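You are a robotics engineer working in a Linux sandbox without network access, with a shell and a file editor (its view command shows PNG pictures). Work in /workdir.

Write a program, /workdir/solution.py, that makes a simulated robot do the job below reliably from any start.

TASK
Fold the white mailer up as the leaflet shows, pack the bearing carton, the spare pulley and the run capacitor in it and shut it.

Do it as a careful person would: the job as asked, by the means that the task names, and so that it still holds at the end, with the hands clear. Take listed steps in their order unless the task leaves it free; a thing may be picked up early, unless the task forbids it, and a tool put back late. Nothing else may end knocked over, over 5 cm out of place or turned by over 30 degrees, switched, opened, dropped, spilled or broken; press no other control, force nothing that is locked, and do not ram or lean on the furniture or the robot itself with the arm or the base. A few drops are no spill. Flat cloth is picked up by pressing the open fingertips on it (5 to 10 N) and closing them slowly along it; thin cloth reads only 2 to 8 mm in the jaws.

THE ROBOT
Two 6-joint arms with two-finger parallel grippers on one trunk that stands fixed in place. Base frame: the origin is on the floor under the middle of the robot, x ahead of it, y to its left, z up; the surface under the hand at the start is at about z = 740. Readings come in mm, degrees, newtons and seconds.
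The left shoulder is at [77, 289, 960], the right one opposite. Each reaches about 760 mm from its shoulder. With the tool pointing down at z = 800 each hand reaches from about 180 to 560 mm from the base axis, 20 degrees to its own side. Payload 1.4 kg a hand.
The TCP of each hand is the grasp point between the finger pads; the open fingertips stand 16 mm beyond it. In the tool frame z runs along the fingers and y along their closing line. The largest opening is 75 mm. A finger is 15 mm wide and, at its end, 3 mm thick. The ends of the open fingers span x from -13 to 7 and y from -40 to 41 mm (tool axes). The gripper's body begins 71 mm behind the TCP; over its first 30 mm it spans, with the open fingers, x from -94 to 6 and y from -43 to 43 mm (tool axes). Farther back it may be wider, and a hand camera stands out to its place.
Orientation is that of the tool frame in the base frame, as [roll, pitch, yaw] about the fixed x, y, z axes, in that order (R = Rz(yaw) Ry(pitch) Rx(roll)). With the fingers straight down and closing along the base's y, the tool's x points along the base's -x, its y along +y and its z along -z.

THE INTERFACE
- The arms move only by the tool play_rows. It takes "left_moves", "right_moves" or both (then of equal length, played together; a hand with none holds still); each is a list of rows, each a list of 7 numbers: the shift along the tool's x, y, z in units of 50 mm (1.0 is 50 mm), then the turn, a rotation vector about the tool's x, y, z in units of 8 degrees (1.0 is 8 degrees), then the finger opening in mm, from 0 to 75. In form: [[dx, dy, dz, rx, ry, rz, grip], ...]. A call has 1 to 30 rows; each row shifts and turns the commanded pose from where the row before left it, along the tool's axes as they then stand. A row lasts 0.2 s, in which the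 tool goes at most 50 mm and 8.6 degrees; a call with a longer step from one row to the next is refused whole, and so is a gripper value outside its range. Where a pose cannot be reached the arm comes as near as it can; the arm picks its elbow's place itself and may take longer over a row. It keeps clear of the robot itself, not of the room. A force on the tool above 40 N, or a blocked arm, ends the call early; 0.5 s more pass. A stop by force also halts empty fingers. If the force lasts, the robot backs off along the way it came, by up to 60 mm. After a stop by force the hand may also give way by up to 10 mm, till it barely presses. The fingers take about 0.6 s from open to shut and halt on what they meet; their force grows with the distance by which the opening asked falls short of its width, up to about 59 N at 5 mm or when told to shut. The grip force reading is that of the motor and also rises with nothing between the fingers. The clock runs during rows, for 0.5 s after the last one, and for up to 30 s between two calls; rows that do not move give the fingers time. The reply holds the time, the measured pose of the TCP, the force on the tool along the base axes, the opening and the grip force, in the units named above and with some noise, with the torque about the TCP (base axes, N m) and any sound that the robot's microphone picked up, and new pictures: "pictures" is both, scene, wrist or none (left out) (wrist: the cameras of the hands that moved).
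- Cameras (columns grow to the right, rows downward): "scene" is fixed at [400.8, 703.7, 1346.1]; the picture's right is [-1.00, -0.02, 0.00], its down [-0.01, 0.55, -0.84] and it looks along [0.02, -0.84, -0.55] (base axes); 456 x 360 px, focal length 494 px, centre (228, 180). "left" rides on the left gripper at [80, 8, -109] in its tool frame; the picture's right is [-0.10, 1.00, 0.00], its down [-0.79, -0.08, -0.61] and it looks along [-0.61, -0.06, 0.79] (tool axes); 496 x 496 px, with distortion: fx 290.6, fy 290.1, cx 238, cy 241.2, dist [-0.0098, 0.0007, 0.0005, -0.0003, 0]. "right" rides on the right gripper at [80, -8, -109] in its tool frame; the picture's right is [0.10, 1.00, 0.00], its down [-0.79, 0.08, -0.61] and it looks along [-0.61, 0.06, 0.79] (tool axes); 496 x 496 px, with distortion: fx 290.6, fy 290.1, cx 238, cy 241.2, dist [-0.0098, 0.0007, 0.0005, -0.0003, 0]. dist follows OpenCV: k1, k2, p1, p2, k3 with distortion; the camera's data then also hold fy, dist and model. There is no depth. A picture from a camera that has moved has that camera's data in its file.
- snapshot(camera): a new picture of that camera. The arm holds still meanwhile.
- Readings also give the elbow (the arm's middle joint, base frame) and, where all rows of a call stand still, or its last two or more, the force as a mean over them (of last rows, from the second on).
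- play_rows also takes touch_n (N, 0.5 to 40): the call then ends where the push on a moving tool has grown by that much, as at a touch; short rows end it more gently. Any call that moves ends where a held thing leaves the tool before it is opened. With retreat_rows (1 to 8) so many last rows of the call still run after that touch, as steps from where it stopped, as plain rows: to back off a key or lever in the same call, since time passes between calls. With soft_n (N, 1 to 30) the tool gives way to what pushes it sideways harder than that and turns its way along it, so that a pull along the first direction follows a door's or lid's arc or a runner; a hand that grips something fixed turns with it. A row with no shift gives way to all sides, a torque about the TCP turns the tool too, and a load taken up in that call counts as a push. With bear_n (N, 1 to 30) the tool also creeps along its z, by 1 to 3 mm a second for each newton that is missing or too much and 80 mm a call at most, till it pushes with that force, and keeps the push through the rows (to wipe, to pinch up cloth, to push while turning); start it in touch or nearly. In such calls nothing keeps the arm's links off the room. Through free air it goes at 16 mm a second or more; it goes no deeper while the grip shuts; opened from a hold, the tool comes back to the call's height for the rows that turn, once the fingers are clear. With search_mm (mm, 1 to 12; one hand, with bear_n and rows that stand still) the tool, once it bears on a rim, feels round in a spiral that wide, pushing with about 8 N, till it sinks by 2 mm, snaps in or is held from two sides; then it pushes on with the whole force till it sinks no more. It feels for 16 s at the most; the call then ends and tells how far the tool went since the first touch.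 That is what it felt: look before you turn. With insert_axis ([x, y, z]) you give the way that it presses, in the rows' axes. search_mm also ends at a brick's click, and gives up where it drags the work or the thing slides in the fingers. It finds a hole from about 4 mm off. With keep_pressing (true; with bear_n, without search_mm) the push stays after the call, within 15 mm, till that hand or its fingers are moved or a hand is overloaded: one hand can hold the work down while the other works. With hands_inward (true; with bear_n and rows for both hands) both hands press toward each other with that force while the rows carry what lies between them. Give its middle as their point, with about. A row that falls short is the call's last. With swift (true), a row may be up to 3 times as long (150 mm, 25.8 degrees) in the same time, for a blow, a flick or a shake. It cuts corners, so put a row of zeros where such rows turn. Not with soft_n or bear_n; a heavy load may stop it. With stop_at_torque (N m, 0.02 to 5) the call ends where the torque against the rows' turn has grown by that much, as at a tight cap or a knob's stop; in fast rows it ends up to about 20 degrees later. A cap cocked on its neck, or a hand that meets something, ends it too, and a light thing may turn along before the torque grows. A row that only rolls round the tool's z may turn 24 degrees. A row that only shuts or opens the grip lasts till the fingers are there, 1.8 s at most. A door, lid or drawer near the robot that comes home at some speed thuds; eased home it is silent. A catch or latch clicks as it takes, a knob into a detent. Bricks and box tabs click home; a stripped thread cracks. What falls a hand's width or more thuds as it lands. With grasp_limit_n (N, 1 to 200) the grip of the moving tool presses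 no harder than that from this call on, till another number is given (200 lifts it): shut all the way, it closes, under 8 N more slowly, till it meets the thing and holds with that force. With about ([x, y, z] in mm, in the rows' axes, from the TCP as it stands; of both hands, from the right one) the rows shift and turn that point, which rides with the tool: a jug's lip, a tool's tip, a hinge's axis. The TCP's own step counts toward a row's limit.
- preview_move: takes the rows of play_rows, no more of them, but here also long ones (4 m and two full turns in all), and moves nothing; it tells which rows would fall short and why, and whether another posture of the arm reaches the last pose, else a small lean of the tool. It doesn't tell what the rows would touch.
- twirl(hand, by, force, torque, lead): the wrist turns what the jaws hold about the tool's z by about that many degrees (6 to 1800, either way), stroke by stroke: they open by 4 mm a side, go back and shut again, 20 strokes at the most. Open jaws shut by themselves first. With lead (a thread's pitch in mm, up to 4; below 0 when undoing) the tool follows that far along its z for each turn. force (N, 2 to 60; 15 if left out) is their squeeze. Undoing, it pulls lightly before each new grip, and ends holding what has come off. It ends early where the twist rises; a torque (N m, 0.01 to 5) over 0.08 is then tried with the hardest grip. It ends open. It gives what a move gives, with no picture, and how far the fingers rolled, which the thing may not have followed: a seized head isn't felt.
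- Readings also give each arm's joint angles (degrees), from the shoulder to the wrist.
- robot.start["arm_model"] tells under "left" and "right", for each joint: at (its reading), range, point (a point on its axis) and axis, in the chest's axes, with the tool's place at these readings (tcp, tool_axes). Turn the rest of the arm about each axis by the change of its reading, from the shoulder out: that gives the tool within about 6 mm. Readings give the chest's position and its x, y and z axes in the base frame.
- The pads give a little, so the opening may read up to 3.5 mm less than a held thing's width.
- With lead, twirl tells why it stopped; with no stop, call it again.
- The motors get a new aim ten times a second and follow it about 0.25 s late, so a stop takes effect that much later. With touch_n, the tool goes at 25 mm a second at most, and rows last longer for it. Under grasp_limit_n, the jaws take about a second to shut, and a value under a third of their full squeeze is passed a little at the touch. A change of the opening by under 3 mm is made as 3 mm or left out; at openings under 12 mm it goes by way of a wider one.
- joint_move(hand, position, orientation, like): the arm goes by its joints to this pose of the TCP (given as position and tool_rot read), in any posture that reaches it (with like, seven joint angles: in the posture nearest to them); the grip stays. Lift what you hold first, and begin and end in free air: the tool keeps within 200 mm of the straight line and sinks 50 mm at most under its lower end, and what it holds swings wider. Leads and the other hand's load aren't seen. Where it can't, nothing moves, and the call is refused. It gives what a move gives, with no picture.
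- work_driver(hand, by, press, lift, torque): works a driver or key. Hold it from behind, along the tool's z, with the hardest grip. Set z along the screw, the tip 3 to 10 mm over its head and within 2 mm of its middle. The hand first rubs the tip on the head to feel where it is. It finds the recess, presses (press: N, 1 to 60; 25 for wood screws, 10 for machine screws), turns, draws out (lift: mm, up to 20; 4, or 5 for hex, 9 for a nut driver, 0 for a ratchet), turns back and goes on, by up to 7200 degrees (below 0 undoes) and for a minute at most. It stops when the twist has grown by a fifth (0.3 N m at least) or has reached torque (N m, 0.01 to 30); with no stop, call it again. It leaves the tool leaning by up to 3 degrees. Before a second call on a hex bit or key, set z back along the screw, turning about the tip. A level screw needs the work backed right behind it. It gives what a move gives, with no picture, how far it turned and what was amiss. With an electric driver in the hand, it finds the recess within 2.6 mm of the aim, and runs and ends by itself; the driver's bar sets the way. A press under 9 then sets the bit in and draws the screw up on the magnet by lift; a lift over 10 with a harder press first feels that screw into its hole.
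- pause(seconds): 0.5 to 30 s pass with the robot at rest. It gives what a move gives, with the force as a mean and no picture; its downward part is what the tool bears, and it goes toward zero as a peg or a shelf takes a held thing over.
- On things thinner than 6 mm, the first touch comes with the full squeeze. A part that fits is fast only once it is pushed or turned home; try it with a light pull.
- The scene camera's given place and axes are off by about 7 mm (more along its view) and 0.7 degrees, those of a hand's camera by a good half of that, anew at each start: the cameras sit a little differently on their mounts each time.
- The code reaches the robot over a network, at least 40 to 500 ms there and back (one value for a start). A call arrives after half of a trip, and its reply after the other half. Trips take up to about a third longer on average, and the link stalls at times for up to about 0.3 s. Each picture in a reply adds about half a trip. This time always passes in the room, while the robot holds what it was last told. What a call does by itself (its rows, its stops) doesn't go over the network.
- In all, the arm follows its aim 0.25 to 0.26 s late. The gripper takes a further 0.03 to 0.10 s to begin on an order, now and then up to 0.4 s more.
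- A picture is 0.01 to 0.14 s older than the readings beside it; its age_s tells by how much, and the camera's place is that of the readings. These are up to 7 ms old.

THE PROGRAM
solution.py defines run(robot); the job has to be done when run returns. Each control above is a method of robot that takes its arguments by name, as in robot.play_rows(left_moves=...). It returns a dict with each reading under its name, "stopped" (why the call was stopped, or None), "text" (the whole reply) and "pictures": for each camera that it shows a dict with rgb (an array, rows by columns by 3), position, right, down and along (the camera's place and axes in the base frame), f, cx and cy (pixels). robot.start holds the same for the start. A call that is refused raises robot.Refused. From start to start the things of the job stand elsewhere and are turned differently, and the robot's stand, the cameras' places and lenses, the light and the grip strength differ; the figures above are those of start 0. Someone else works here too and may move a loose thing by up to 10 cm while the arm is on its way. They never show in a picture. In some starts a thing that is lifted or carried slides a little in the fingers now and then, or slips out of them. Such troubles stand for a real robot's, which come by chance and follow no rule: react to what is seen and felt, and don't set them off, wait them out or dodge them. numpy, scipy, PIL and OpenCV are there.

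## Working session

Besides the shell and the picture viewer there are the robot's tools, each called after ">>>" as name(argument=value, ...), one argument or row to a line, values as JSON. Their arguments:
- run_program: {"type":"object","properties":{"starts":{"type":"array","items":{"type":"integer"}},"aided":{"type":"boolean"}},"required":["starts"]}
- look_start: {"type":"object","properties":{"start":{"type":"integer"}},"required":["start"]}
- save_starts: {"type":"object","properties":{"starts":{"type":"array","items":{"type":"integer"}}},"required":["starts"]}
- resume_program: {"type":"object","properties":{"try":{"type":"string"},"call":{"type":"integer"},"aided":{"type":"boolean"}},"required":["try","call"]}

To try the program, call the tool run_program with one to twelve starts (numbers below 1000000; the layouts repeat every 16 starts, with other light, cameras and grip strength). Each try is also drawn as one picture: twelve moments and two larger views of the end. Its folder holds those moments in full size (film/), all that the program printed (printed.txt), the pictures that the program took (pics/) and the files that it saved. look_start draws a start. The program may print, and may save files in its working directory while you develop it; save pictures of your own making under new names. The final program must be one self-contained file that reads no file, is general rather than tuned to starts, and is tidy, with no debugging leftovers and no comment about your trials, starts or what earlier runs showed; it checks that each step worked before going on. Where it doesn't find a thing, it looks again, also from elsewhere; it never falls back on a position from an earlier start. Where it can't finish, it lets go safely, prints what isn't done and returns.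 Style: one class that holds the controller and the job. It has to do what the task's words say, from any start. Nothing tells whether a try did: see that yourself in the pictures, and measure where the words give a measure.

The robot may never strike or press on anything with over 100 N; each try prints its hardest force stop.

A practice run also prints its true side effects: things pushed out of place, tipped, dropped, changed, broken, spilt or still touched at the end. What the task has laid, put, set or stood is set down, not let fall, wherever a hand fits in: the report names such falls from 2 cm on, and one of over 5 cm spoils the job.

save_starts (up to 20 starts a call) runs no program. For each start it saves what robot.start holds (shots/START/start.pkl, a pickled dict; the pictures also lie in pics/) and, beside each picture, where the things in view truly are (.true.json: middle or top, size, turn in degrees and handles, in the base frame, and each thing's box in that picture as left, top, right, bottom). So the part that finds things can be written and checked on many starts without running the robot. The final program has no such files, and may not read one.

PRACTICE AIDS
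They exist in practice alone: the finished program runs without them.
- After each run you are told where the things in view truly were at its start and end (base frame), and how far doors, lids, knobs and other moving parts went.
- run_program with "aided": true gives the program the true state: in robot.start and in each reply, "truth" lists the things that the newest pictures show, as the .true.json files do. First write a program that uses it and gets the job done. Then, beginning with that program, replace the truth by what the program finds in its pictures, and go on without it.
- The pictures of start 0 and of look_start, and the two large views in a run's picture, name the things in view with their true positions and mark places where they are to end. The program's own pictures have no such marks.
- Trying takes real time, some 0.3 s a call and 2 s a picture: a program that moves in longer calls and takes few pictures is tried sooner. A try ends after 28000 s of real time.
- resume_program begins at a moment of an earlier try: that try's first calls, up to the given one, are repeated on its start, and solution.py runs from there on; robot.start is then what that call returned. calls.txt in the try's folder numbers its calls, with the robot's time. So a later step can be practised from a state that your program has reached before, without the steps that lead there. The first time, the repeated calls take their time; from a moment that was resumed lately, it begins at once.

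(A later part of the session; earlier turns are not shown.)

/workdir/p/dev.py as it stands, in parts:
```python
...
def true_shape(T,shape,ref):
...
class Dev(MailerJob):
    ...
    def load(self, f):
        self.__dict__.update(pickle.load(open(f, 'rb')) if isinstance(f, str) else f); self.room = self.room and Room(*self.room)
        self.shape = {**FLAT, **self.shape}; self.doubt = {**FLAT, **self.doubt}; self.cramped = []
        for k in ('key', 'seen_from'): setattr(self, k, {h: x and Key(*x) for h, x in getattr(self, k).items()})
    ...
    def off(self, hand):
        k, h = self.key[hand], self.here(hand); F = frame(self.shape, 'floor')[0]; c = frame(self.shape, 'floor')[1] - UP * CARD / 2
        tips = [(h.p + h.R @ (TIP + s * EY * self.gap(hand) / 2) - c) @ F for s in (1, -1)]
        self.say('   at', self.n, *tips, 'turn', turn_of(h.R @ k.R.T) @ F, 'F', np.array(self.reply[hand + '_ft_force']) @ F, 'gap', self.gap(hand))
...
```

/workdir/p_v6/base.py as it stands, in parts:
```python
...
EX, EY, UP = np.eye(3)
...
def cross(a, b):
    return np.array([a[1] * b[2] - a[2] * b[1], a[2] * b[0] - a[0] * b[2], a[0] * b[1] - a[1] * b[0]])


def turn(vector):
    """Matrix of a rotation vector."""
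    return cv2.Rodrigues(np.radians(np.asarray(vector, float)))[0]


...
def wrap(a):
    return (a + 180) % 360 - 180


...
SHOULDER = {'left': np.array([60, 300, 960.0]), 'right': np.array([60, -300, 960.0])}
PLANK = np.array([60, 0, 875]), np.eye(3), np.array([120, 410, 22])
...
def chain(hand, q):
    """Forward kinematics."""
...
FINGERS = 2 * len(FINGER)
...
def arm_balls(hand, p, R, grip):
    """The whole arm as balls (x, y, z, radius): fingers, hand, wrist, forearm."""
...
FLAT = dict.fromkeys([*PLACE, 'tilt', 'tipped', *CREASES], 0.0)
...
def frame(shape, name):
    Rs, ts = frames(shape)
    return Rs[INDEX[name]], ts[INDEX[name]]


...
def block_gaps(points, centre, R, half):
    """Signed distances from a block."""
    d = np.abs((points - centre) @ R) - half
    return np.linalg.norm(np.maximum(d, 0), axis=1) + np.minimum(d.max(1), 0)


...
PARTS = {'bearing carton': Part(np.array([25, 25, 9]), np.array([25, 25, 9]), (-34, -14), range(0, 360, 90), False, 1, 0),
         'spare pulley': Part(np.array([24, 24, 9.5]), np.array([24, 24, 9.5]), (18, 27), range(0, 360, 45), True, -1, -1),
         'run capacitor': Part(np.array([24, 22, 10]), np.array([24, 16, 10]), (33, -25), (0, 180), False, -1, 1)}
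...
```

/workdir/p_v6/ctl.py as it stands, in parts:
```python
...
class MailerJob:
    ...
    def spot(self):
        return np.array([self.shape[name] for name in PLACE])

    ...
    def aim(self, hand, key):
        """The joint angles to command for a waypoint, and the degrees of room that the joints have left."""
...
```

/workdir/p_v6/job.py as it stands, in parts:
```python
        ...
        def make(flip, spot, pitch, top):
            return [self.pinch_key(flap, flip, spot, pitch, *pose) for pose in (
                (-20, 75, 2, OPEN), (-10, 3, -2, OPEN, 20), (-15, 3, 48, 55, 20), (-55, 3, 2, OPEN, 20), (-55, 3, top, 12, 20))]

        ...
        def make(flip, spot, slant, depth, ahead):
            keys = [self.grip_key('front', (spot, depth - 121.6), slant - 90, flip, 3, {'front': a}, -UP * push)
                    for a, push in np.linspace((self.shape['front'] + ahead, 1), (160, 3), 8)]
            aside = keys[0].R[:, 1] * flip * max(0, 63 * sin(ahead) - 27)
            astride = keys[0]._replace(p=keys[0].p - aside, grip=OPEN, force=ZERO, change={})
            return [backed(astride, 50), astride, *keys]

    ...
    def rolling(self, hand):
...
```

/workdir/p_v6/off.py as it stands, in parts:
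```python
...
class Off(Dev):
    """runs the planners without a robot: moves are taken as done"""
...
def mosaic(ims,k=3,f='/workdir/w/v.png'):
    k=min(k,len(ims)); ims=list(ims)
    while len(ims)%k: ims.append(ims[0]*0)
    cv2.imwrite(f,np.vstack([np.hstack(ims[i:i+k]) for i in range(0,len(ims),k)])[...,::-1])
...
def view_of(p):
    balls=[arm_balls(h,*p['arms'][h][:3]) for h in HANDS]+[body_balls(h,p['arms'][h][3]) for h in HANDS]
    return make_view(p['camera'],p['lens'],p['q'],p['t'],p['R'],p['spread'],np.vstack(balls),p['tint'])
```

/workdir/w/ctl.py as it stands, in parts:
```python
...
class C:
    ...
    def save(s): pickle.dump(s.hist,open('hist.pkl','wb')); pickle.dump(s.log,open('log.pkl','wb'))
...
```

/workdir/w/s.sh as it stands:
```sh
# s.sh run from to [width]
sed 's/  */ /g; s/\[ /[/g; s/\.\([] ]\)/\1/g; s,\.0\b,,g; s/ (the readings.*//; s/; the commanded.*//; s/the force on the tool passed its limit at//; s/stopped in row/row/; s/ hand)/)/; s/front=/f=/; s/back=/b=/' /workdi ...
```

```bash
cd /workdir && sh w/s.sh 058_start11 330 800 170
```

```text
# 333 r 2 [358 -175 -141] f=85 lfe=-11 lbe=78 rfe=-10 
 plan r pinching q24 gap30 (1, 1) [85 0 48]
# 339 r 2 [359 -174 -141] f=85 lfe=-11 lbe=85 rfe=-10 
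 plan r pinching q6 gap25 (-1, 1) [85 -5 41]
# 342 r 2 [359 -174 -141] f=85 lfe=-12 lbe=85 rfe=-11 
# 349 r 2 [358 -174 -141] f=85 lfe=-12 lbe=85 rfe=-11 rbe=9 g[69]
 plan r pinching q6 gap27 (-1, 1) [86 -3 41]
# 357 r 2 [361 -169 -141] f=85 lfe=-12 lbe=85 rfe=-11 rbe=22 g[71]
 plan r pinching q6 gap22 (-1, 1) [85 -6 41]
# 365 r 2 [363 -165 -141] f=85 lfe=-12 lbe=85 rfe=-11 rbe=36 g[71]
 plan r pinching q4 gap10 (-1, 1) [88 -25 47]
# 371 r 2 [362 -166 -141] f=85 lfe=-12 lbe=85 rfe=-11 rbe=70 
 plan r pinching q6 gap21 (-1, 1) [87 -7 41]
# 377 r 2 [361 -167 -141] f=85 lfe=-12 lbe=85 rfe=-11 rbe=80 
 plan r lifting q4 gap11 1 [25 90 71]
# 392 r 5 [359 -165 -140] f=85 b=29 lfe=-11 lbe=85 rfe=-11 rbe=80 g[2]
 plan r lifting q1 gap10 1 [47 90 91]
# 395 r 2 [360 -165 -140] f=85 b=29 lfe=-11 lbe=85 rfe=-11 rbe=80 
# 403 r 2 [356 -166 -139] f=85 b=39 lfe=-11 lbe=85 rfe=-11 rbe=80 g[2]
 SLIDE 403 [388 -150 -96]
 plan r sliding q18 gap24 -1 [0 0]
# 406 r 2 [356 -166 -139] f=85 b=39 lfe=-11 lbe=85 rfe=-11 rbe=80 
# 414 r 2 [387 -152 -96] f=85 b=35 lfe=-11 lbe=85 rfe=-11 rbe=80 g[2]
 plan r holding_front q32 gap17 -1 [48 20]
# 417 r 2 [387 -152 -96] f=85 b=35 lfe=-11 lbe=85 rfe=-11 rbe=80 
# 423 l 2 [387 -151 -97] f=86 b=35 lfe=-11 lbe=85 rfe=-11 rbe=80 g[2]
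 plan l sweeping q19 gap12 1 [-92 36 0]
# 437 r 5 [385 -152 -97] f=86 b=35 lfe=80 lbe=85 rfe=-11 rbe=80 
 plan l holding_front q33 gap13 1 [55 19]
# 441 l 2 [385 -152 -97] f=86 b=35 lfe=80 lbe=85 rfe=-11 rbe=80 run:9/-88 
# 447 r 2 [386 -152 -97] f=86 b=35 lfe=80 lbe=85 rfe=-11 rbe=80 run:6/29 g[2]
 plan r sweeping q16 gap11 1 [-91 30 -18]
# 455 l 2 [384 -150 -95] f=85 b=34 lfe=80 lbe=85 rfe=85 rbe=80 run:9/89 
 plan r lifting q14 gap7 1 [46 85 90]
# 459 r 2 [384 -150 -95] f=85 b=34 lfe=81 lbe=85 rfe=85 rbe=80 
# 466 l 2 [382 -151 -96] f=85 b=90 lfe=80 lbe=85 rfe=85 rbe=84 g[2]
 plan l rolling q20 gap11 1 [28 48 41 40]
 T 474 roll [380 -153 -95] b=84 lfe=90 lbe=90 lo=90 lt=8 li=6 rfe=85 rbe=86 {'lo': 0, 'ro': 0, 'back': 0}
 T 477 roll0 [380 -154 -95] b=84 lfe=101 lbe=105 lo=92 lt=43 li=12 rfe=85 rbe=86 {'lo': 0, 'ro': 0, 'back': 0}
 T 480 roll1 [380 -154 -95] b=84 lfe=99 lbe=99 lo=91 lt=80 li=18 rfe=85 rbe=86 {'lo': 0, 'ro': 0, 'back': 0}
 T 485 roll3 [378 -155 -93] b=90 lfe=89 lo=88 lt=87 li=47 rfe=85 rbe=87 {'lo': 0, 'ro': 0, 'back': 0}
TXT 487 row 4 (left): the held thing left the tool
TXT 497 heard: click, click
 plan l holding_side q12 gap25 -1 [-5 25]
# 510 l 2 [380 -152 -95] f=88 b=90 rfe=85 rbe=86 g[8, 9, 9, 9]
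# 518 r 2 [381 -153 -95] f=88 b=90 rfe=83 rbe=80 run:3/11 g[9]
 plan r rolling q7 gap11 -1 [7 44 33 34]
TXT 521 row 7 (right):  40 N
TXT 524 row 2 (right):  40 N
 T 531 roll [384 -149 -94] f=88 rfe=88 rbe=88 ro=71 rt=44 ri=10 {'lo': 0, 'ro': 0, 'front': 0}
 T 534 roll0 [387 -147 -93] f=88 rfe=96 rbe=96 ro=70 rt=98 ri=7 {'lo': 0, 'ro': 0, 'front': 0}
 T 537 roll1 [394 -140 -92] f=88 rfe=121 rbe=120 ro=74 rt=97 ri=7 {'lo': 0, 'ro': 0, 'front': 0}
 T 541 roll3 [399 -138 -90] f=88 rfe=117 rbe=115 ro=76 rt=93 ri=12 {'lo': 0, 'ro': 0, 'front': 0}
TROUBLE 547 make the second side wall the right flap did not roll over
# 553 r 2 [397 -133 -94] f=88 b=88 rfe=85 rbe=84 ro=41 rt=57 ri=3 !! rt:-25 ri:27 g[0]
 plan l holding_side q18 gap26 -1 [-5 25]
# 557 l 2 [397 -133 -94] f=88 b=88 rfe=85 rbe=84 ro=40 rt=32 ri=38 
# 563 r 2 [398 -134 -94] f=88 b=88 rfe=85 rbe=84 ro=39 rt=30 ri=41 g[9]
 plan r rolling q7 gap13 -1 [6 48 37 34]
 T 572 roll [398 -134 -94] f=89 rfe=87 rbe=87 ro=64 rt=67 ri=4 {'lo': 0, 'ro': 2, 'front': 0}
 T 575 roll0 [401 -133 -93] f=89 rfe=107 rbe=106 ro=55 rt=101 ri=10 {'lo': 0, 'ro': 0, 'front': 0}
 T 578 roll1 [408 -127 -91] f=89 rfe=116 rbe=115 ro=57 rt=101 ri=11 {'lo': 0, 'ro': 0, 'front': 0}
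 T 582 roll3 [414 -123 -89] f=89 rfe=100 rbe=99 ro=55 rt=103 ri=8 {'lo': 0, 'ro': 0, 'front': 0}
TROUBLE 588 make the second side wall the right flap did not roll over
# 593 r 2 [412 -105 -93] f=89 b=88 rfe=85 rbe=84 ro=41 rt=60 ri=3 !! rt:-25 ri:25 run:7/29 g[0]
 plan l holding_side q25 gap26 -1 [-5 25]
# 597 l 2 [412 -105 -93] f=89 b=88 rfe=85 rbe=83 ro=41 rt=39 ri=31 
# 603 r 2 [412 -109 -93] f=89 b=88 rfe=85 rbe=84 ro=41 rt=39 ri=31 g[9]
 plan r rolling q12 gap12 -1 [-1 51 35 33]
 T 611 roll [412 -108 -93] f=89 rfe=87 rbe=87 ro=61 rt=70 ri=4 {'lo': 0, 'ro': 0, 'front': 0}
 T 614 roll0 [418 -104 -91] f=89 rfe=101 rbe=100 ro=50 rt=104 ri=9 {'lo': 0, 'ro': 0, 'front': 0}
 T 617 roll1 [424 -99 -89] f=89 rfe=114 rbe=113 ro=52 rt=104 ri=10 {'lo': 0, 'ro': 0, 'front': 0}
 T 621 roll3 [426 -97 -89] f=89 rfe=110 rbe=108 ro=51 rt=105 ri=8 {'lo': 0, 'ro': 0, 'front': 0}
TROUBLE 627 make the second side wall the right flap did not roll over
# 632 r 2 [427 -97 -93] f=89 b=88 rfe=85 rbe=83 ro=41 rt=48 ri=3 !! ri:14 run:5/11 g[0]
 SLIDE 632 [388 -150 -96]
 plan r sliding q35 gap32 -1 [0 0]
# 635 r 2 [427 -97 -93] f=89 b=88 rfe=85 rbe=84 ro=41 rt=48 ri=3 !! ri:14 
# 642 r 2 [392 -145 -95] f=89 b=88 rfe=85 rbe=84 ro=40 rt=48 ri=18 g[3]
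 plan l holding_side q15 gap25 -1 [-5 25]
# 646 l 2 [391 -145 -95] f=89 b=88 rfe=85 rbe=84 ro=41 rt=50 ri=19 
# 653 r 2 [392 -148 -95] f=89 b=88 rfe=85 rbe=84 ro=41 rt=50 ri=19 g[9]
 plan r rolling q7 gap12 -1 [0 48 34 24]
 T 661 roll [391 -147 -96] f=89 rfe=87 rbe=86 ro=60 rt=71 ri=4 {'lo': 0, 'ro': 0, 'front': 0}
 T 664 roll0 [395 -145 -94] f=89 rfe=104 rbe=103 ro=45 rt=106 ri=10 {'lo': 0, 'ro': 0, 'front': 0}
 T 667 roll1 [401 -140 -93] f=90 rfe=127 rbe=122 ro=48 rt=105 ri=10 {'lo': 0, 'ro': 0, 'front': 0}
 T 671 roll3 [402 -140 -92] rfe=139 rbe=133 ro=49 rt=105 ri=11 {'lo': 0, 'ro': 0}
TROUBLE 677 make the second side wall the right flap did not roll over
# 682 r 2 [400 -142 -95] f=88 b=88 rfe=89 rbe=85 ro=32 rt=74 ri=4 !! rt:-20 ri:21 bea:9/-32 g[5]
 plan l holding_side q21 gap27 -1 [-5 25]
# 686 l 2 [400 -142 -94] f=88 b=87 rfe=89 rbe=87 ro=31 rt=51 ri=33 bea:9/-32 
# 692 r 2 [400 -145 -94] f=88 b=87 rfe=89 rbe=87 ro=30 rt=48 ri=35 g[9]
 plan r rolling q8 gap12 -1 [-1 45 35 28]
 T 700 roll [400 -145 -95] f=88 rfe=89 rbe=87 ro=31 rt=74 ri=4 {'lo': 0, 'ro': 0, 'front': 0}
 T 703 roll0 [400 -143 -95] f=88 rfe=93 rbe=87 ri=8 {'lo': 0, 'ro': 0, 'front': 0}
 T 706 roll1 [400 -143 -95] f=91 b=87 rfe=90 rbe=87 ri=6 {'lo': 0, 'ro': 0, 'front': 0, 'back': 0}
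 T 710 roll3 [400 -144 -95] f=91 b=87 rfe=85 rbe=87 ro=12 ri=4 {'lo': 0, 'ro': 0, 'front': 0, 'back': 0}
TROUBLE 716 make the second side wall the right flap did not roll over
# 725 r 4 [406 -140 -95] f=90 b=87 rfe=55 rbe=69 ro=4 rt=72 ri=4 !! rt:-16 ri:18 g[0]
 plan l holding_front q28 gap14 1 [52 19]
# 729 l 2 [406 -140 -95] f=90 b=87 rfe=55 rbe=69 ro=4 rt=56 ri=21 run:9/71 
# 739 r 4 [403 -140 -94] f=90 b=87 rfe=56 rbe=69 ro=4 rt=56 ri=20 !! x:5 spa:9/0 run:9/2 g[2]
 plan r sweeping q12 gap8 -1 [-100 34 -5]
# 748 l 3 [398 -141 -95] f=89 b=87 rfe=89 rbe=69 ro=13 rt=60 ri=21 spa:9/0 run:10/68 
 plan l holding_side q19 gap26 -1 [-5 25]
# 751 l 2 [398 -141 -95] f=89 b=87 rfe=89 rbe=68 ro=12 rt=57 ri=26 spa:9/0 
# 757 r 2 [398 -146 -95] f=89 b=87 rfe=89 rbe=69 ro=11 rt=56 ri=25 g[9]
 plan r rolling q7 gap12 -1 [-2 47 36 31]
 T 765 roll [398 -145 -95] f=89 rfe=89 rbe=69 ro=14 rt=74 ri=4 {'lo': 0, 'ro': 0, 'front': 0}
 T 768 roll0 [398 -145 -95] f=91 rfe=103 rbe=69 ro=5 rt=66 ri=3 {'lo': 0, 'ro': 0, 'front': 0}
 T 771 roll1 [397 -145 -96] f=91 rfe=95 rbe=69 ro=11 rt=63 {'lo': 0, 'ro': 0, 'front': 0}
 T 775 roll3 [398 -145 -95] f=91 rfe=90 rbe=69 ro=12 rt=60 {'lo': 0, 'ro': 0, 'front': 0}
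TROUBLE 781 make the second side wall the right flap did not roll over
STUCK could not make the second side wall: the right flap did not roll over
END 781 2080s, in calls 1660s
```

```bash
cd /workdir && ls runs/058_start11/pics | awk -F_ '$1>=516 && $1<=545' | tr '\n' ' '; cat w/show.py; grep -h " T [0-9]* roll " runs/058_start*/out.txt | sed 's/{.*//' | cut -c1-120; grep -h "rolling" runs/058*/out.txt | cut -c1-80; grep -A6 "^  plan r rolling" runs/058_start11/out.txt | grep TXT | head -3 | cut -c1-300
```

```text
518_left.json 518_left.png 519_scene.json 519_scene.png 526_right.json 526_right.png 527_left.json 527_left.png 529_right.json 529_right.png 530_left.json 530_left.png 532_right.json 532_right.png 533_left.json 533_left.png 537_right.json 537_right.png 538_left.json 538_left.png import sys,pickle,glob,numpy as np,cv2
from PIL import Image
run=sorted(glob.glob('/workdir/runs/*'))[-1] if sys.argv[1]=='-' else glob.glob(f'/workdir/runs/{sys.argv[1]}*')[0]
L=pickle.load(open(run+'/log.pkl','rb')); sel=[int(a) for a in sys.argv[2:]]
ims=[]
for l in L:
    if sel and l['n'] not in sel: continue
    im=l['pic']['rgb']; im=im[::-1,::-1] if l['cam']!='scene' else im
    im=cv2.resize(np.ascontiguousarray(im[100:] if l['cam']!='scene' else im),(496,396)); cv2.putText(im,f"{l['n']}{l['cam'][0]}",(5,20),0,0.7,(255,255,0),2); ims.append(im)
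k=min(len(ims),3 if len(ims)!=4 else 2)
while len(ims)%k: ims.append(ims[0]*0)
Image.fromarray(np.vstack([np.hstack(ims[i:i+k]) for i in range(0,len(ims),k)])).save('/workdir/w/v.png')
  T 367 roll [ 379 -153  -96] back=85 lfe=90 lbe=90 lo=90 lt=7 li=5 rfe=87 rbe=86 
  T 412 roll [ 380 -155  -97] front=88 rfe=90 rbe=90 ro=90 rt=6 ri=5 
  T 474 roll [ 380 -153  -95] back=84 lfe=90 lbe=90 lo=90 lt=8 li=6 rfe=85 rbe=86 
  T 531 roll [ 384 -149  -94] front=88 rfe=88 rbe=88 ro=71 rt=44 ri=10 
  T 572 roll [ 398 -134  -94] front=89 rfe=87 rbe=87 ro=64 rt=67 ri=4 
  T 611 roll [ 412 -108  -93] front=89 rfe=87 rbe=87 ro=61 rt=70 ri=4 
  T 661 roll [ 391 -147  -96] front=89 rfe=87 rbe=86 ro=60 rt=71 ri=4 
  T 700 roll [ 400 -145  -95] front=88 rfe=89 rbe=87 ro=31 rt=74 ri=4 
  T 765 roll [ 398 -145  -95] front=89 rfe=89 rbe=69 ro=14 rt=74 ri=4 
  T 372 roll [ 378 -159  -95] back=84 lbe=90 lo=90 lt=7 li=5 rfe=86 rbe=86 
  T 414 roll [ 378 -161  -96] front=88 rfe=90 rbe=90 ro=90 rt=7 ri=6 
  T 391 roll [ 389 -154  -95] back=85 lfe=90 lbe=90 lo=90 lt=8 li=6 rfe=82 rbe=84 
  T 441 roll [ 390 -157  -97] front=88 rfe=90 rbe=90 ro=90 rt=6 ri=5 
  T 324 roll [ 381 -171  -90] lfe=90 lbe=90 lo=90 lt=6 li=5 rfe=82 rbe=83 
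  T 371 roll [ 383 -173  -90] front=88 rfe=90 rbe=90 ro=90 rt=7 ri=5 
  T 388 roll [ 382 -157  -94] back=85 lfe=90 lbe=90 lo=90 lt=7 li=6 rfe=87 rbe=88 
  T 449 roll [ 384 -154  -94] front=88 rfe=89 rbe=89 ro=88 rt=16 ri=5 
  T 361 roll [ 383 -134  -98] back=85 lfe=90 lbe=90 lo=90 lt=8 li=7 rfe=88 rbe=88 
  T 424 roll [ 386 -135  -98] front=88 rfe=90 rbe=90 ro=90 rt=6 ri=5 
  T 430 roll [ 390 -157  -97] back=84 lbe=90 lo=90 lt=7 li=5 rfe=84 rbe=86 
  T 473 roll [ 391 -158  -98] rfe=90 rbe=90 ro=90 rt=6 ri=5 
  T 392 roll [395 149 -84] back=85 lfe=82 lbe=83 rfe=90 rbe=90 ro=90 rt=8 ri=6 
  T 436 roll [395 153 -84] front=88 lfe=90 lbe=90 lo=90 lt=7 li=6 
  plan l rolling q15 gap12 1 [29. 52. 42. 43.]
  plan r rolling q7 gap13 -1 [ 3. 53. 24. 36.]
  plan l rolling q20 gap11 1 [28. 48. 41. 40.]
  plan r rolling q7 gap11 -1 [ 7. 44. 33. 34.]
  plan r rolling q7 gap13 -1 [ 6. 48. 37. 34.]
  plan r rolling q12 gap12 -1 [-1. 51. 35. 33.]
  plan r rolling q7 gap12 -1 [ 0. 48. 34. 24.]
  plan r rolling q8 gap12 -1 [-1. 45. 35. 28.]
  plan r rolling q7 gap12 -1 [-2. 47. 36. 31.]
  plan l rolling q27 gap11 1 [31. 48. 41. 43.]
  plan r rolling q7 gap11 -1 [ 9. 46. 25. 38.]
  plan l rolling q19 gap11 1 [27. 52. 41. 40.]
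  plan r rolling q7 gap12 -1 [-2. 50. 20. 28.]
  plan l rolling q18 gap12 1 [31. 49. 41. 42.]
  plan r rolling q7 gap11 -1 [-3. 42. 23. 35.]
  plan l rolling q15 gap12 1 [27. 53. 41. 41.]
  plan r rolling q6 gap11 -1 [17. 44. 40. 35.]
  plan l rolling q15 gap11 1 [32. 50. 43. 43.]
  plan r rolling q5 gap3 -1 [-2. 53. 31. 36.]
  plan l rolling q33 gap11 1 [31. 49. 42. 43.]
  plan r rolling q8 gap13 -1 [ 0. 52. 20. 28.]
  plan r rolling q21 gap12 -1 [29. 51. 41. 41.]
  plan l rolling q9 gap11 1 [ 0. 52. 20. 28.]
TXT 521 stopped in row 7 (right hand): the force on the tool passed its limit at 40 N (the readings are from after the stop); the commanded pose is now the measured one
TXT 524 stopped in row 2 (right hand): the force on the tool passed its limit at 40 N (the readings are from after the stop); the commanded pose is now the measured one
```

```bash
cd /workdir && ls runs/058_start11 | grep -v "^ob\|^st" | tr '\n' ' '; sed -n 518,530p runs/058_start11/calls.txt | cut -c1-330
```

```text
calls.txt film film.png out.txt pics printed.txt se41.pkl solution.py survey.pkl 518 1361.8 s snapshot
519 1369.2 s play_rows
520 1370.4 s play_rows
521 1372.4 s play_rows
522 1373.2 s joint_move
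523 1374.1 s play_rows
524 1375.1 s play_rows
525 1376.0 s joint_move
526 1376.8 s play_rows
527 1378.1 s play_rows
528 1384.7 s play_rows
529 1386.8 s play_rows
530 1387.0 s snapshot
```

```bash
cd /workdir && python3 - <<'E'
from PIL import Image
import numpy as np
fs=['518_left','519_scene','526_right','527_left','529_right','530_left']
import glob
print(sorted(f.split('/')[-1] for f in glob.glob('runs/058_start11/pics/5[0-4]*.png')))
ims=[np.array(Image.open(f'runs/058_start11/pics/{f}.png').convert('RGB').resize((440,440))) for f in fs]
Image.fromarray(np.vstack([np.hstack(ims[:3]),np.hstack(ims[3:])])).save('w/v.png')
E
```

```text
['500_scene.png', '507_left.png', '508_right.png', '511_right.png', '512_left.png', '518_left.png', '519_scene.png', '526_right.png', '527_left.png', '529_right.png', '530_left.png', '532_right.png', '533_left.png', '537_right.png', '538_left.png']
```

View /workdir/w/v.png

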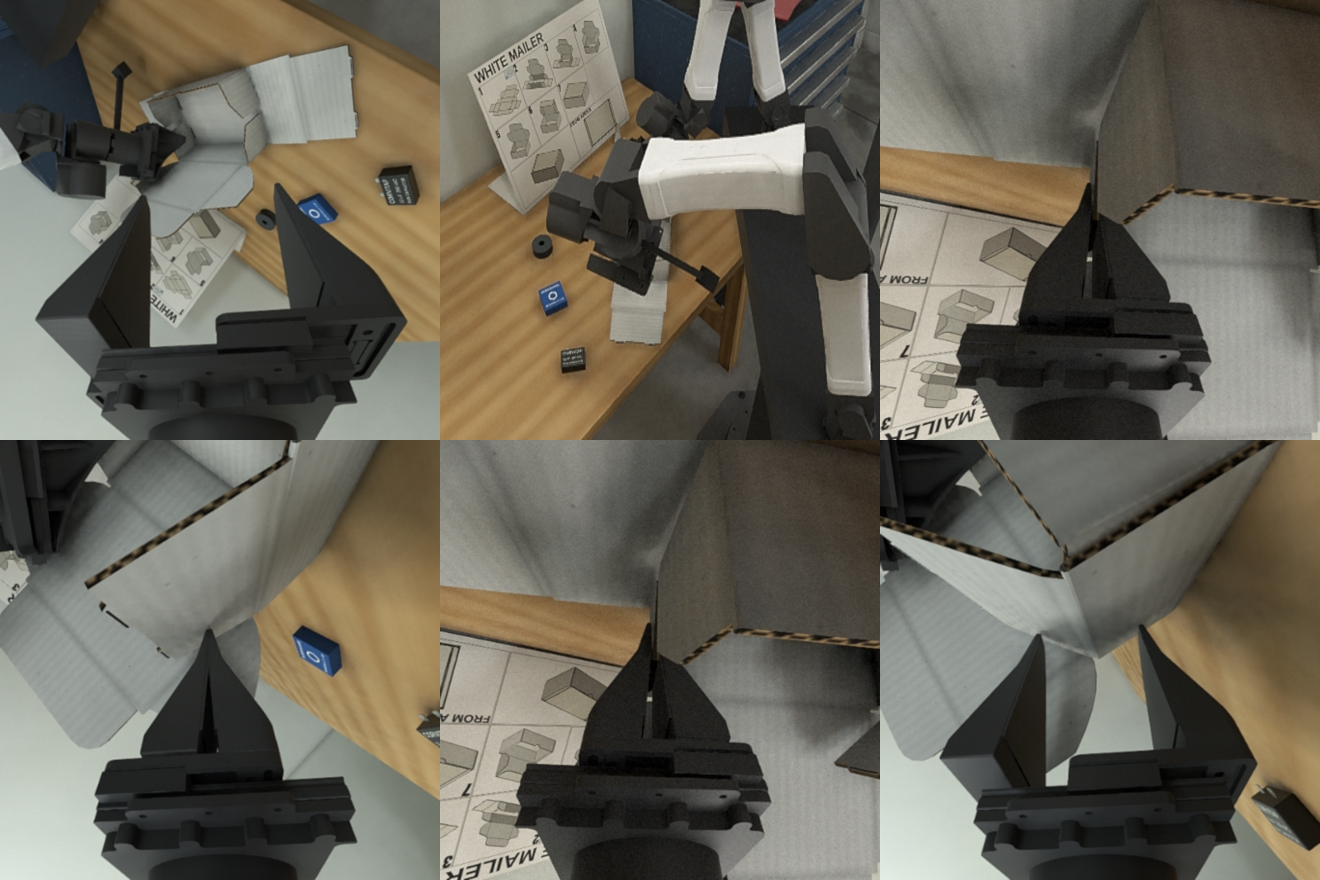

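```bash
cd /workdir && sed -n 75,114p p/off.py | cut -c1-260 | grep -n -i "view_of" -A7 | head -24; awk '$1<=531' runs/058_start11/calls.txt | grep -c snapshot; ls runs/058_start11/pics/*.png | wc -l; ls runs/058_start11/pics/*.png | tail -2
```

```text
38:def view_of(p):
39-    balls=[arm_balls(h,*p['arms'][h][:3]) for h in HANDS]+[body_balls(h,p['arms'][h][3]) for h in HANDS]
40-    return make_view(p['camera'],p['lens'],p['q'],p['t'],p['R'],p['spread'],np.vstack(balls),p['tint'])
175
269
runs/058_start11/pics/830_left.png
runs/058_start11/pics/831_right.png
```

```bash
cd /workdir && cat > w/cp.py <<'E'
# cp.py RUN from to : pictures of snapshots between two call numbers -> w/v.png
import sys,glob,numpy as np,cv2
run,a,b=sys.argv[1],int(sys.argv[2]),int(sys.argv[3]); sel=sys.argv[4] if len(sys.argv)>4 else ''
snaps=[int(l.split()[0]) for l in open(f'/workdir/runs/{run}/calls.txt') if 'snapshot' in l]
fs=sorted(glob.glob(f'/workdir/runs/{run}/pics/*.png'),key=lambda f:int(f.split('/')[-1].split('_')[0])); fs=fs[len(fs)-len(snaps):]
ims=[]
for n,f in zip(snaps,fs):
    if a<=n<=b and sel in f.split('/')[-1]:
        im=cv2.imread(f); im=np.ascontiguousarray(im if 'scene' in f else im[::-1,::-1]); im=cv2.resize(im,(400,400)); cv2.putText(im,f"{n}{f.split('_')[-1][0]}",(5,20),0,0.7,(0,255,255),2); ims.append(im)
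k=min(len(ims),4 if len(ims)>6 else 3)
while len(ims)%k: ims.append(ims[0]*0)
cv2.imwrite('/workdir/w/v.png',np.vstack([np.hstack(ims[i:i+k]) for i in range(0,len(ims),k)]))
E
grep -c snapshot runs/058_start11/calls.txt; python3 w/cp.py 058_start11 516 535
```

```text
266
```

View /workdir/w/v.png

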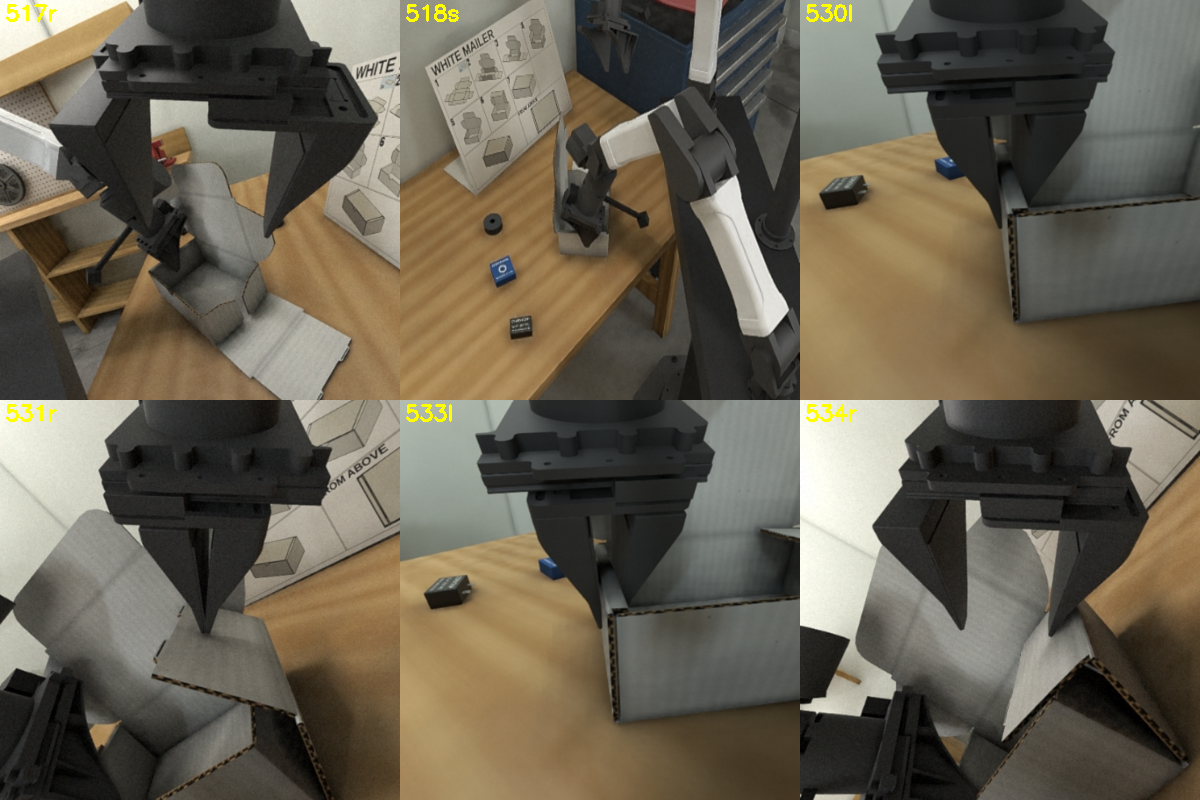

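```bash
cd /workdir && for f in runs/058*/out.txt; do grep -B1 -A4 -m2 "plan . rolling" $f | grep -v "plan\|roll[013]\|^--" | sed 's/{.*//; s/\[.*\] f/f/; s/  */ /g' | cut -c1-100 | tail -n 4 | tr '\n' '|'; echo; done | sed 's/stopped in//; s/the force on the tool passed its limit//g' | cut -c1-330; grep -h -A3 "plan . rolling" runs/05[47]*/out.txt | grep -c "force on"
```

```text
# 359 l 2 front=85 back=91 lfe=83 lbe=82 rfe=87 rbe=86 g[2]| T 367 roll [ 379 -153 -96] back=85 lfe=90 lbe=90 lo=90 lt=7 li=5 rfe=87 rbe=86 |# 404 r 2 front=88 back=90 rfe=84 rbe=84 g[9]| T 412 roll front=88 rfe=90 rbe=90 ro=90 rt=6 ri=5 |
# 518 r 2 front=88 back=90 rfe=83 rbe=80 run:3/11 g[9]|TXT 521  row 7 (right hand):  at 40 N (the readings |TXT 524 stopped in row 2 (right hand):  at 40 N (the readings | T 531 roll front=88 rfe=88 rbe=88 ro=71 rt=44 ri=10 |
# 364 l 2 front=85 back=89 lfe=80 lbe=82 rfe=86 rbe=85 g[2]| T 372 roll [ 378 -159 -95] back=84 lbe=90 lo=90 lt=7 li=5 rfe=86 rbe=86 |# 406 r 2 front=88 back=90 rfe=84 rbe=80 !! rbe:6 g[9]| T 414 roll front=88 rfe=90 rbe=90 ro=90 rt=7 ri=6 |
# 383 l 2 front=86 back=90 lfe=82 lbe=84 rfe=82 rbe=84 run:8/-83 g[2]| T 391 roll [ 389 -154 -95] back=85 lfe=90 lbe=90 lo=90 lt=8 li=6 rfe=82 rbe=84 |# 433 r 2 front=88 back=90 rfe=82 rbe=80 run:5/-14 g[8]| T 441 roll front=88 rfe=90 rbe=90 ro=90 rt=6 ri=5 |
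# 316 l 2 front=85 back=90 lfe=83 lbe=82 rfe=82 rbe=83 g[2]| T 324 roll [ 381 -171 -90] lfe=90 lbe=90 lo=90 lt=6 li=5 rfe=82 rbe=83 |# 362 r 2 front=88 back=90 rfe=82 rbe=84 run:6/13 g[9]| T 371 roll front=88 rfe=90 rbe=90 ro=90 rt=7 ri=5 |
# 436 r 2 front=88 back=90 rfe=85 rbe=83 g[9]|TXT 439  row 8 (right hand):  at 40 N (the readings |TXT 442 stopped in row 2 (right hand):  at 40 N (the readings | T 449 roll front=88 rfe=89 rbe=89 ro=88 rt=16 ri=5 |
# 411 r 2 front=88 back=91 rfe=85 rbe=82 g[9]|TXT 414  row 8 (right hand):  at 40 N (the readings |TXT 417 stopped in row 2 (right hand):  at 40 N (the readings | T 424 roll front=88 rfe=90 rbe=90 ro=90 rt=6 ri=5 |
# 422 l 2 front=85 back=90 lfe=81 lbe=79 rfe=84 rbe=84 g[2]| T 430 roll [ 390 -157 -97] back=84 lbe=90 lo=90 lt=7 li=5 rfe=84 rbe=86 |# 464 r 2 front=88 back=89 rfe=84 rbe=85 g[9]| T 473 roll [ 391 -158 -98] rfe=90 rbe=90 ro=90 rt=6 ri=5 |
# 384 r 2 front=86 back=90 lfe=82 lbe=83 rfe=79 rbe=79 g[2]| T 392 roll [395 149 -84] back=85 lfe=82 lbe=83 rfe=90 rbe=90 ro=90 rt=8 ri=6 |# 428 l 2 front=88 back=90 lfe=82 lbe=82 g[9]| T 436 roll front=88 lfe=90 lbe=90 lo=90 lt=7 li=6 |
3
```

```bash
cd /workdir && cat > w/t15.py <<'E'
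exec(open('/workdir/p/off.py').read())
def jac(hand,q):
    c=chain(hand,q); H=((UP,SHOULDER[hand]),(c.pitch_axis,c.shoulder),(c.pitch_axis,c.elbow),(c.pitch_axis,c.forearm),(c.wrist_axis,c.wrist),(c.R[:,2],c.wrist))
    return np.array([np.r_[cross(a,c.p-o)/1000,a] for a,o in H]).T
for run,n,v in (('11',518,(-1,7,44,33,34)),('30',436,(-1,-3,42,23,35)),('5',411,(-1,17,44,40,35)),('10',404,(-1,3,53,24,36)),('17',406,(-1,9,46,25,38)),('25',433,(-1,-2,50,20,28)),('6',464,(-1,0,52,20,28))):
    d=pickle.load(open(f'/workdir/runs/058_start{run}/ob{n}.pkl','rb')); c=Off(d['before'],True); c.shape={**FLAT,**d['after']}
    m=c.rolling('right'); K=m.make(*v); print(run,c.spot(),'err',c.error['right'][6:12])
    qs=[c.aim('right',k)[0] for k in K[:4]]
    for a,b,k in zip(qs,qs[1:],K[1:]):
        F=np.linalg.solve(jac('right',b).T,np.sign(b-a)*(1,1,1,.2,.2,.1))[:3]; ch=chain('right',b)
        B=arm_balls('right',k.p,k.R,0)
        print('   ',b.round(),'room',round(c.aim('right',k)[1]),'F',F.round(),round(np.linalg.norm(F)),'forearm',ch.forearm.round(),'table',(B[FINGERS:,2]-B[FINGERS:,3]-740).min().round(),'plank',(block_gaps(B[:,:3],*PLANK)-B[:,3]).min().round())
E
python3 w/t15.py
```

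```text
11 [ 381.3 -153.   -95.3] err [-0.7  1.2  0.6  2.2  1.1  4. ]
    [-42.  36.  41.   3.  51. -24.] room 26 F [ 2.  6. -4.] 8 forearm [ 276. -494.  948.] table 32.0 plank 58.0
    [-36.  34.  48.  -9.  50. -15.] room 26 F [-1.  9.  4.] 10 forearm [ 272. -456.  945.] table 32.0 plank 59.0
    [-34.  23.  50.  -3.  50. -11.] room 11 F [-3.  8.  4.] 9 forearm [ 270. -440.  987.] table 75.0 plank 34.0
30 [ 383.6 -156.9  -94.1] err [-0.2  1.   0.5 -2.5  3.3 -0.2]
    [-38.  42.  25.  27.  44. -26.] room 21 F [ 0.  6. -4.] 7 forearm [ 331. -515.  953.] table 46.0 plank 57.0
    [-33.  39.  32.  18.  44. -19.] room 20 F [-3.  9.  3.] 10 forearm [ 328. -477.  952.] table 46.0 plank 52.0
    [-31.  30.  34.  23.  44. -16.] room 13 F [-4.  7.  3.] 9 forearm [ 327. -462.  995.] table 88.0 plank 39.0
5 [ 385.3 -135.5  -98.5] err [-0.6  0.6  0.3  0.9  2.1 -2.8]
    [-40.  35.  54. -26.  50.   0.] room 12 F [ 2.  8. -5.] 9 forearm [ 243. -452.  932.] table 20.0 plank 47.0
    [-33.  35.  59. -39.  47.   9.] room 4 F [-1.  8.  5.] 10 forearm [ 239. -416.  927.] table 20.0 plank 29.0
    [-30.  22.  62. -31.  46.  13.] room 14 F [-3.  7.  6.] 10 forearm [ 237. -403.  968.] table 62.0 plank 38.0
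10 [ 380.6 -157.5  -96.3] err [-0.3  0.9  0.4 -1.4  1.5 -1.7]
    [-43.  48.  22.  33.  54. -29.] room 21 F [ 1.  6. -3.] 7 forearm [ 320. -544.  929.] table 28.0 plank 61.0
    [-38.  44.  30.  22.  55. -21.] room 20 F [-1. 10.  3.] 11 forearm [ 318. -504.  929.] table 28.0 plank 55.0
    [-36.  35.  33.  25.  55. -17.] room 9 F [-2.  8.  4.] 9 forearm [ 317. -487.  972.] table 71.0 plank 33.0
17 [ 378.3 -162.4  -95.8] err [-0.4  1.1  0.9  5.   0.9  0.8]
    [-44.  40.  29.  22.  49. -32.] room 26 F [ 1.  6. -4.] 7 forearm [ 297. -532.  953.] table 39.0 plank 60.0
    [-39.  37.  37.  11.  49. -24.] room 21 F [-2.  9.  3.] 10 forearm [ 295. -493.  953.] table 39.0 plank 55.0
    [-37.  27.  39.  16.  50. -21.] room 8 F [-3.  8.  4.] 9 forearm [ 294. -475.  996.] table 81.0 plank 37.0
25 [ 392.8 -159.8  -96.4] err [ 0.2  0.9  0.6 -4.5 -0.5  4.2]
    [-41.  49.  16.  40.  53. -35.] room 27 F [ 0.  6. -3.] 7 forearm [ 344. -546.  934.] table 34.0 plank 66.0
    [-36.  46.  24.  30.  53. -27.] room 23 F [-2. 10.  3.] 11 forearm [ 343. -507.  935.] table 34.0 plank 58.0
    [-34.  37.  27.  33.  54. -24.] room 15 F [-3.  8.  3.] 9 forearm [ 342. -491.  978.] table 77.0 plank 43.0
6 [ 393.3 -160.2  -97.7] err [-0.1  0.9  0.7  0.5 -0.3 -0.6]
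    [-43.  49.  17.  37.  54. -32.] room 27 F [ 1.  6. -3.] 7 forearm [ 332. -555.  932.] table 31.0 plank 64.0
    [-38.  46.  25.  27.  55. -24.] room 23 F [-2. 10.  3.] 11 forearm [ 331. -515.  933.] table 31.0 plank 57.0
    [-36.  36.  28.  30.  55. -21.] room 14 F [-3.  8.  3.] 9 forearm [ 331. -498.  976.] table 74.0 plank 40.0
```

```bash
cd /workdir && cat > w/t16.py <<'E'
exec(open('/workdir/p/off.py').read())
ims=[]
for f in sorted(glob.glob(f'/workdir/runs/{sys.argv[1]}*/in*.pkl')):
    D=pickle.load(open(f,'rb')); B=D['before']; ref=B['ref']; T=D['T']; sh=true_shape(T,B['shape'],ref); F,c=frame(sh,'floor'); out=[]
    for n in PARTS:
        if n in T:
            p=(turn(UP*ref[2])@T[n]['centre']+(*ref[:2],0)-c)@F; out.append(f"{n[:3]} {(p-(*PARTS[n].slot,0)).round().astype(int)} {wrap(T[n]['yaw']+ref[2]-sh['yaw']):.0f}")
    print(f.split('/')[-2][4:],D['pics'][0]['camera'][0],*out,sep=' | ')
    v=view_of(D['pics'][0]); im=np.ascontiguousarray(D['pics'][0]['lens']['rgb']); ims.append(im)
if len(sys.argv)>2:
    ims=[cv2.resize(i[::-1,::-1][180:450,110:380],(330,330)) for i in ims[:12]]; mosaic(ims,4)
E
python3 w/t16.py 05[47]; python3 w/t16.py 058 v
```

```text
start0 | r | bea [-3 -4 10] -90 | spa [-2 -4 10] 11 | run [-3  1 11] -0
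start12 | l | bea [ 0 -8 10] -90 | spa [ 3 -4 10] -55 | run [-1 -5 11] -0
start13 | r | bea [-2 -2 10] 90 | spa [-3 -2 10] -71 | run [ 1  5 12] 1
start7 | r | bea [ 1 -6 10] -89 | spa [-1 -2 10] 124 | run [ 1 -3 12] 179
start10 | r | bea [ 1 -6 10] 91 | spa [ 0 -5 10] -34 | run [-2  6 11] 16
start17 | r | bea [ 4 -8 10] -89 | spa [ 0 -7 10] -17 | run [-1 -9 12] 3
start17 | r | bea [ 4 -8 10] -89 | spa [ 0 -7 10] -17 | run [-1 -9 12] 3
start25 | r | bea [-2 -3 10] 88 | spa [ 0 -2 10] 96 | run [ 0 -3 11] -179
start3 | r | bea [ 1 -4 10] -1 | spa [-1 -4 10] 24 | run [ 2 -7 12] 180
start30 | r | bea [ 0 -3 10] -87 | spa [-1 -3 10] 166 | run [-1 -3 12] -179
start5 | r | bea [-5 -4 10] 96 | spa [ 0 -6 10] 91 | run [ 0 -5 11] -180
start6 | r | bea [ 0 -4 10] -0 | spa [ 1 -2 10] 126 | run [ 0  1 11] -0
start8 | l | bea [ -2 -13  10] -90 | spa [ 1 -5 10] 68 | run [-1 -8 12] 180
```

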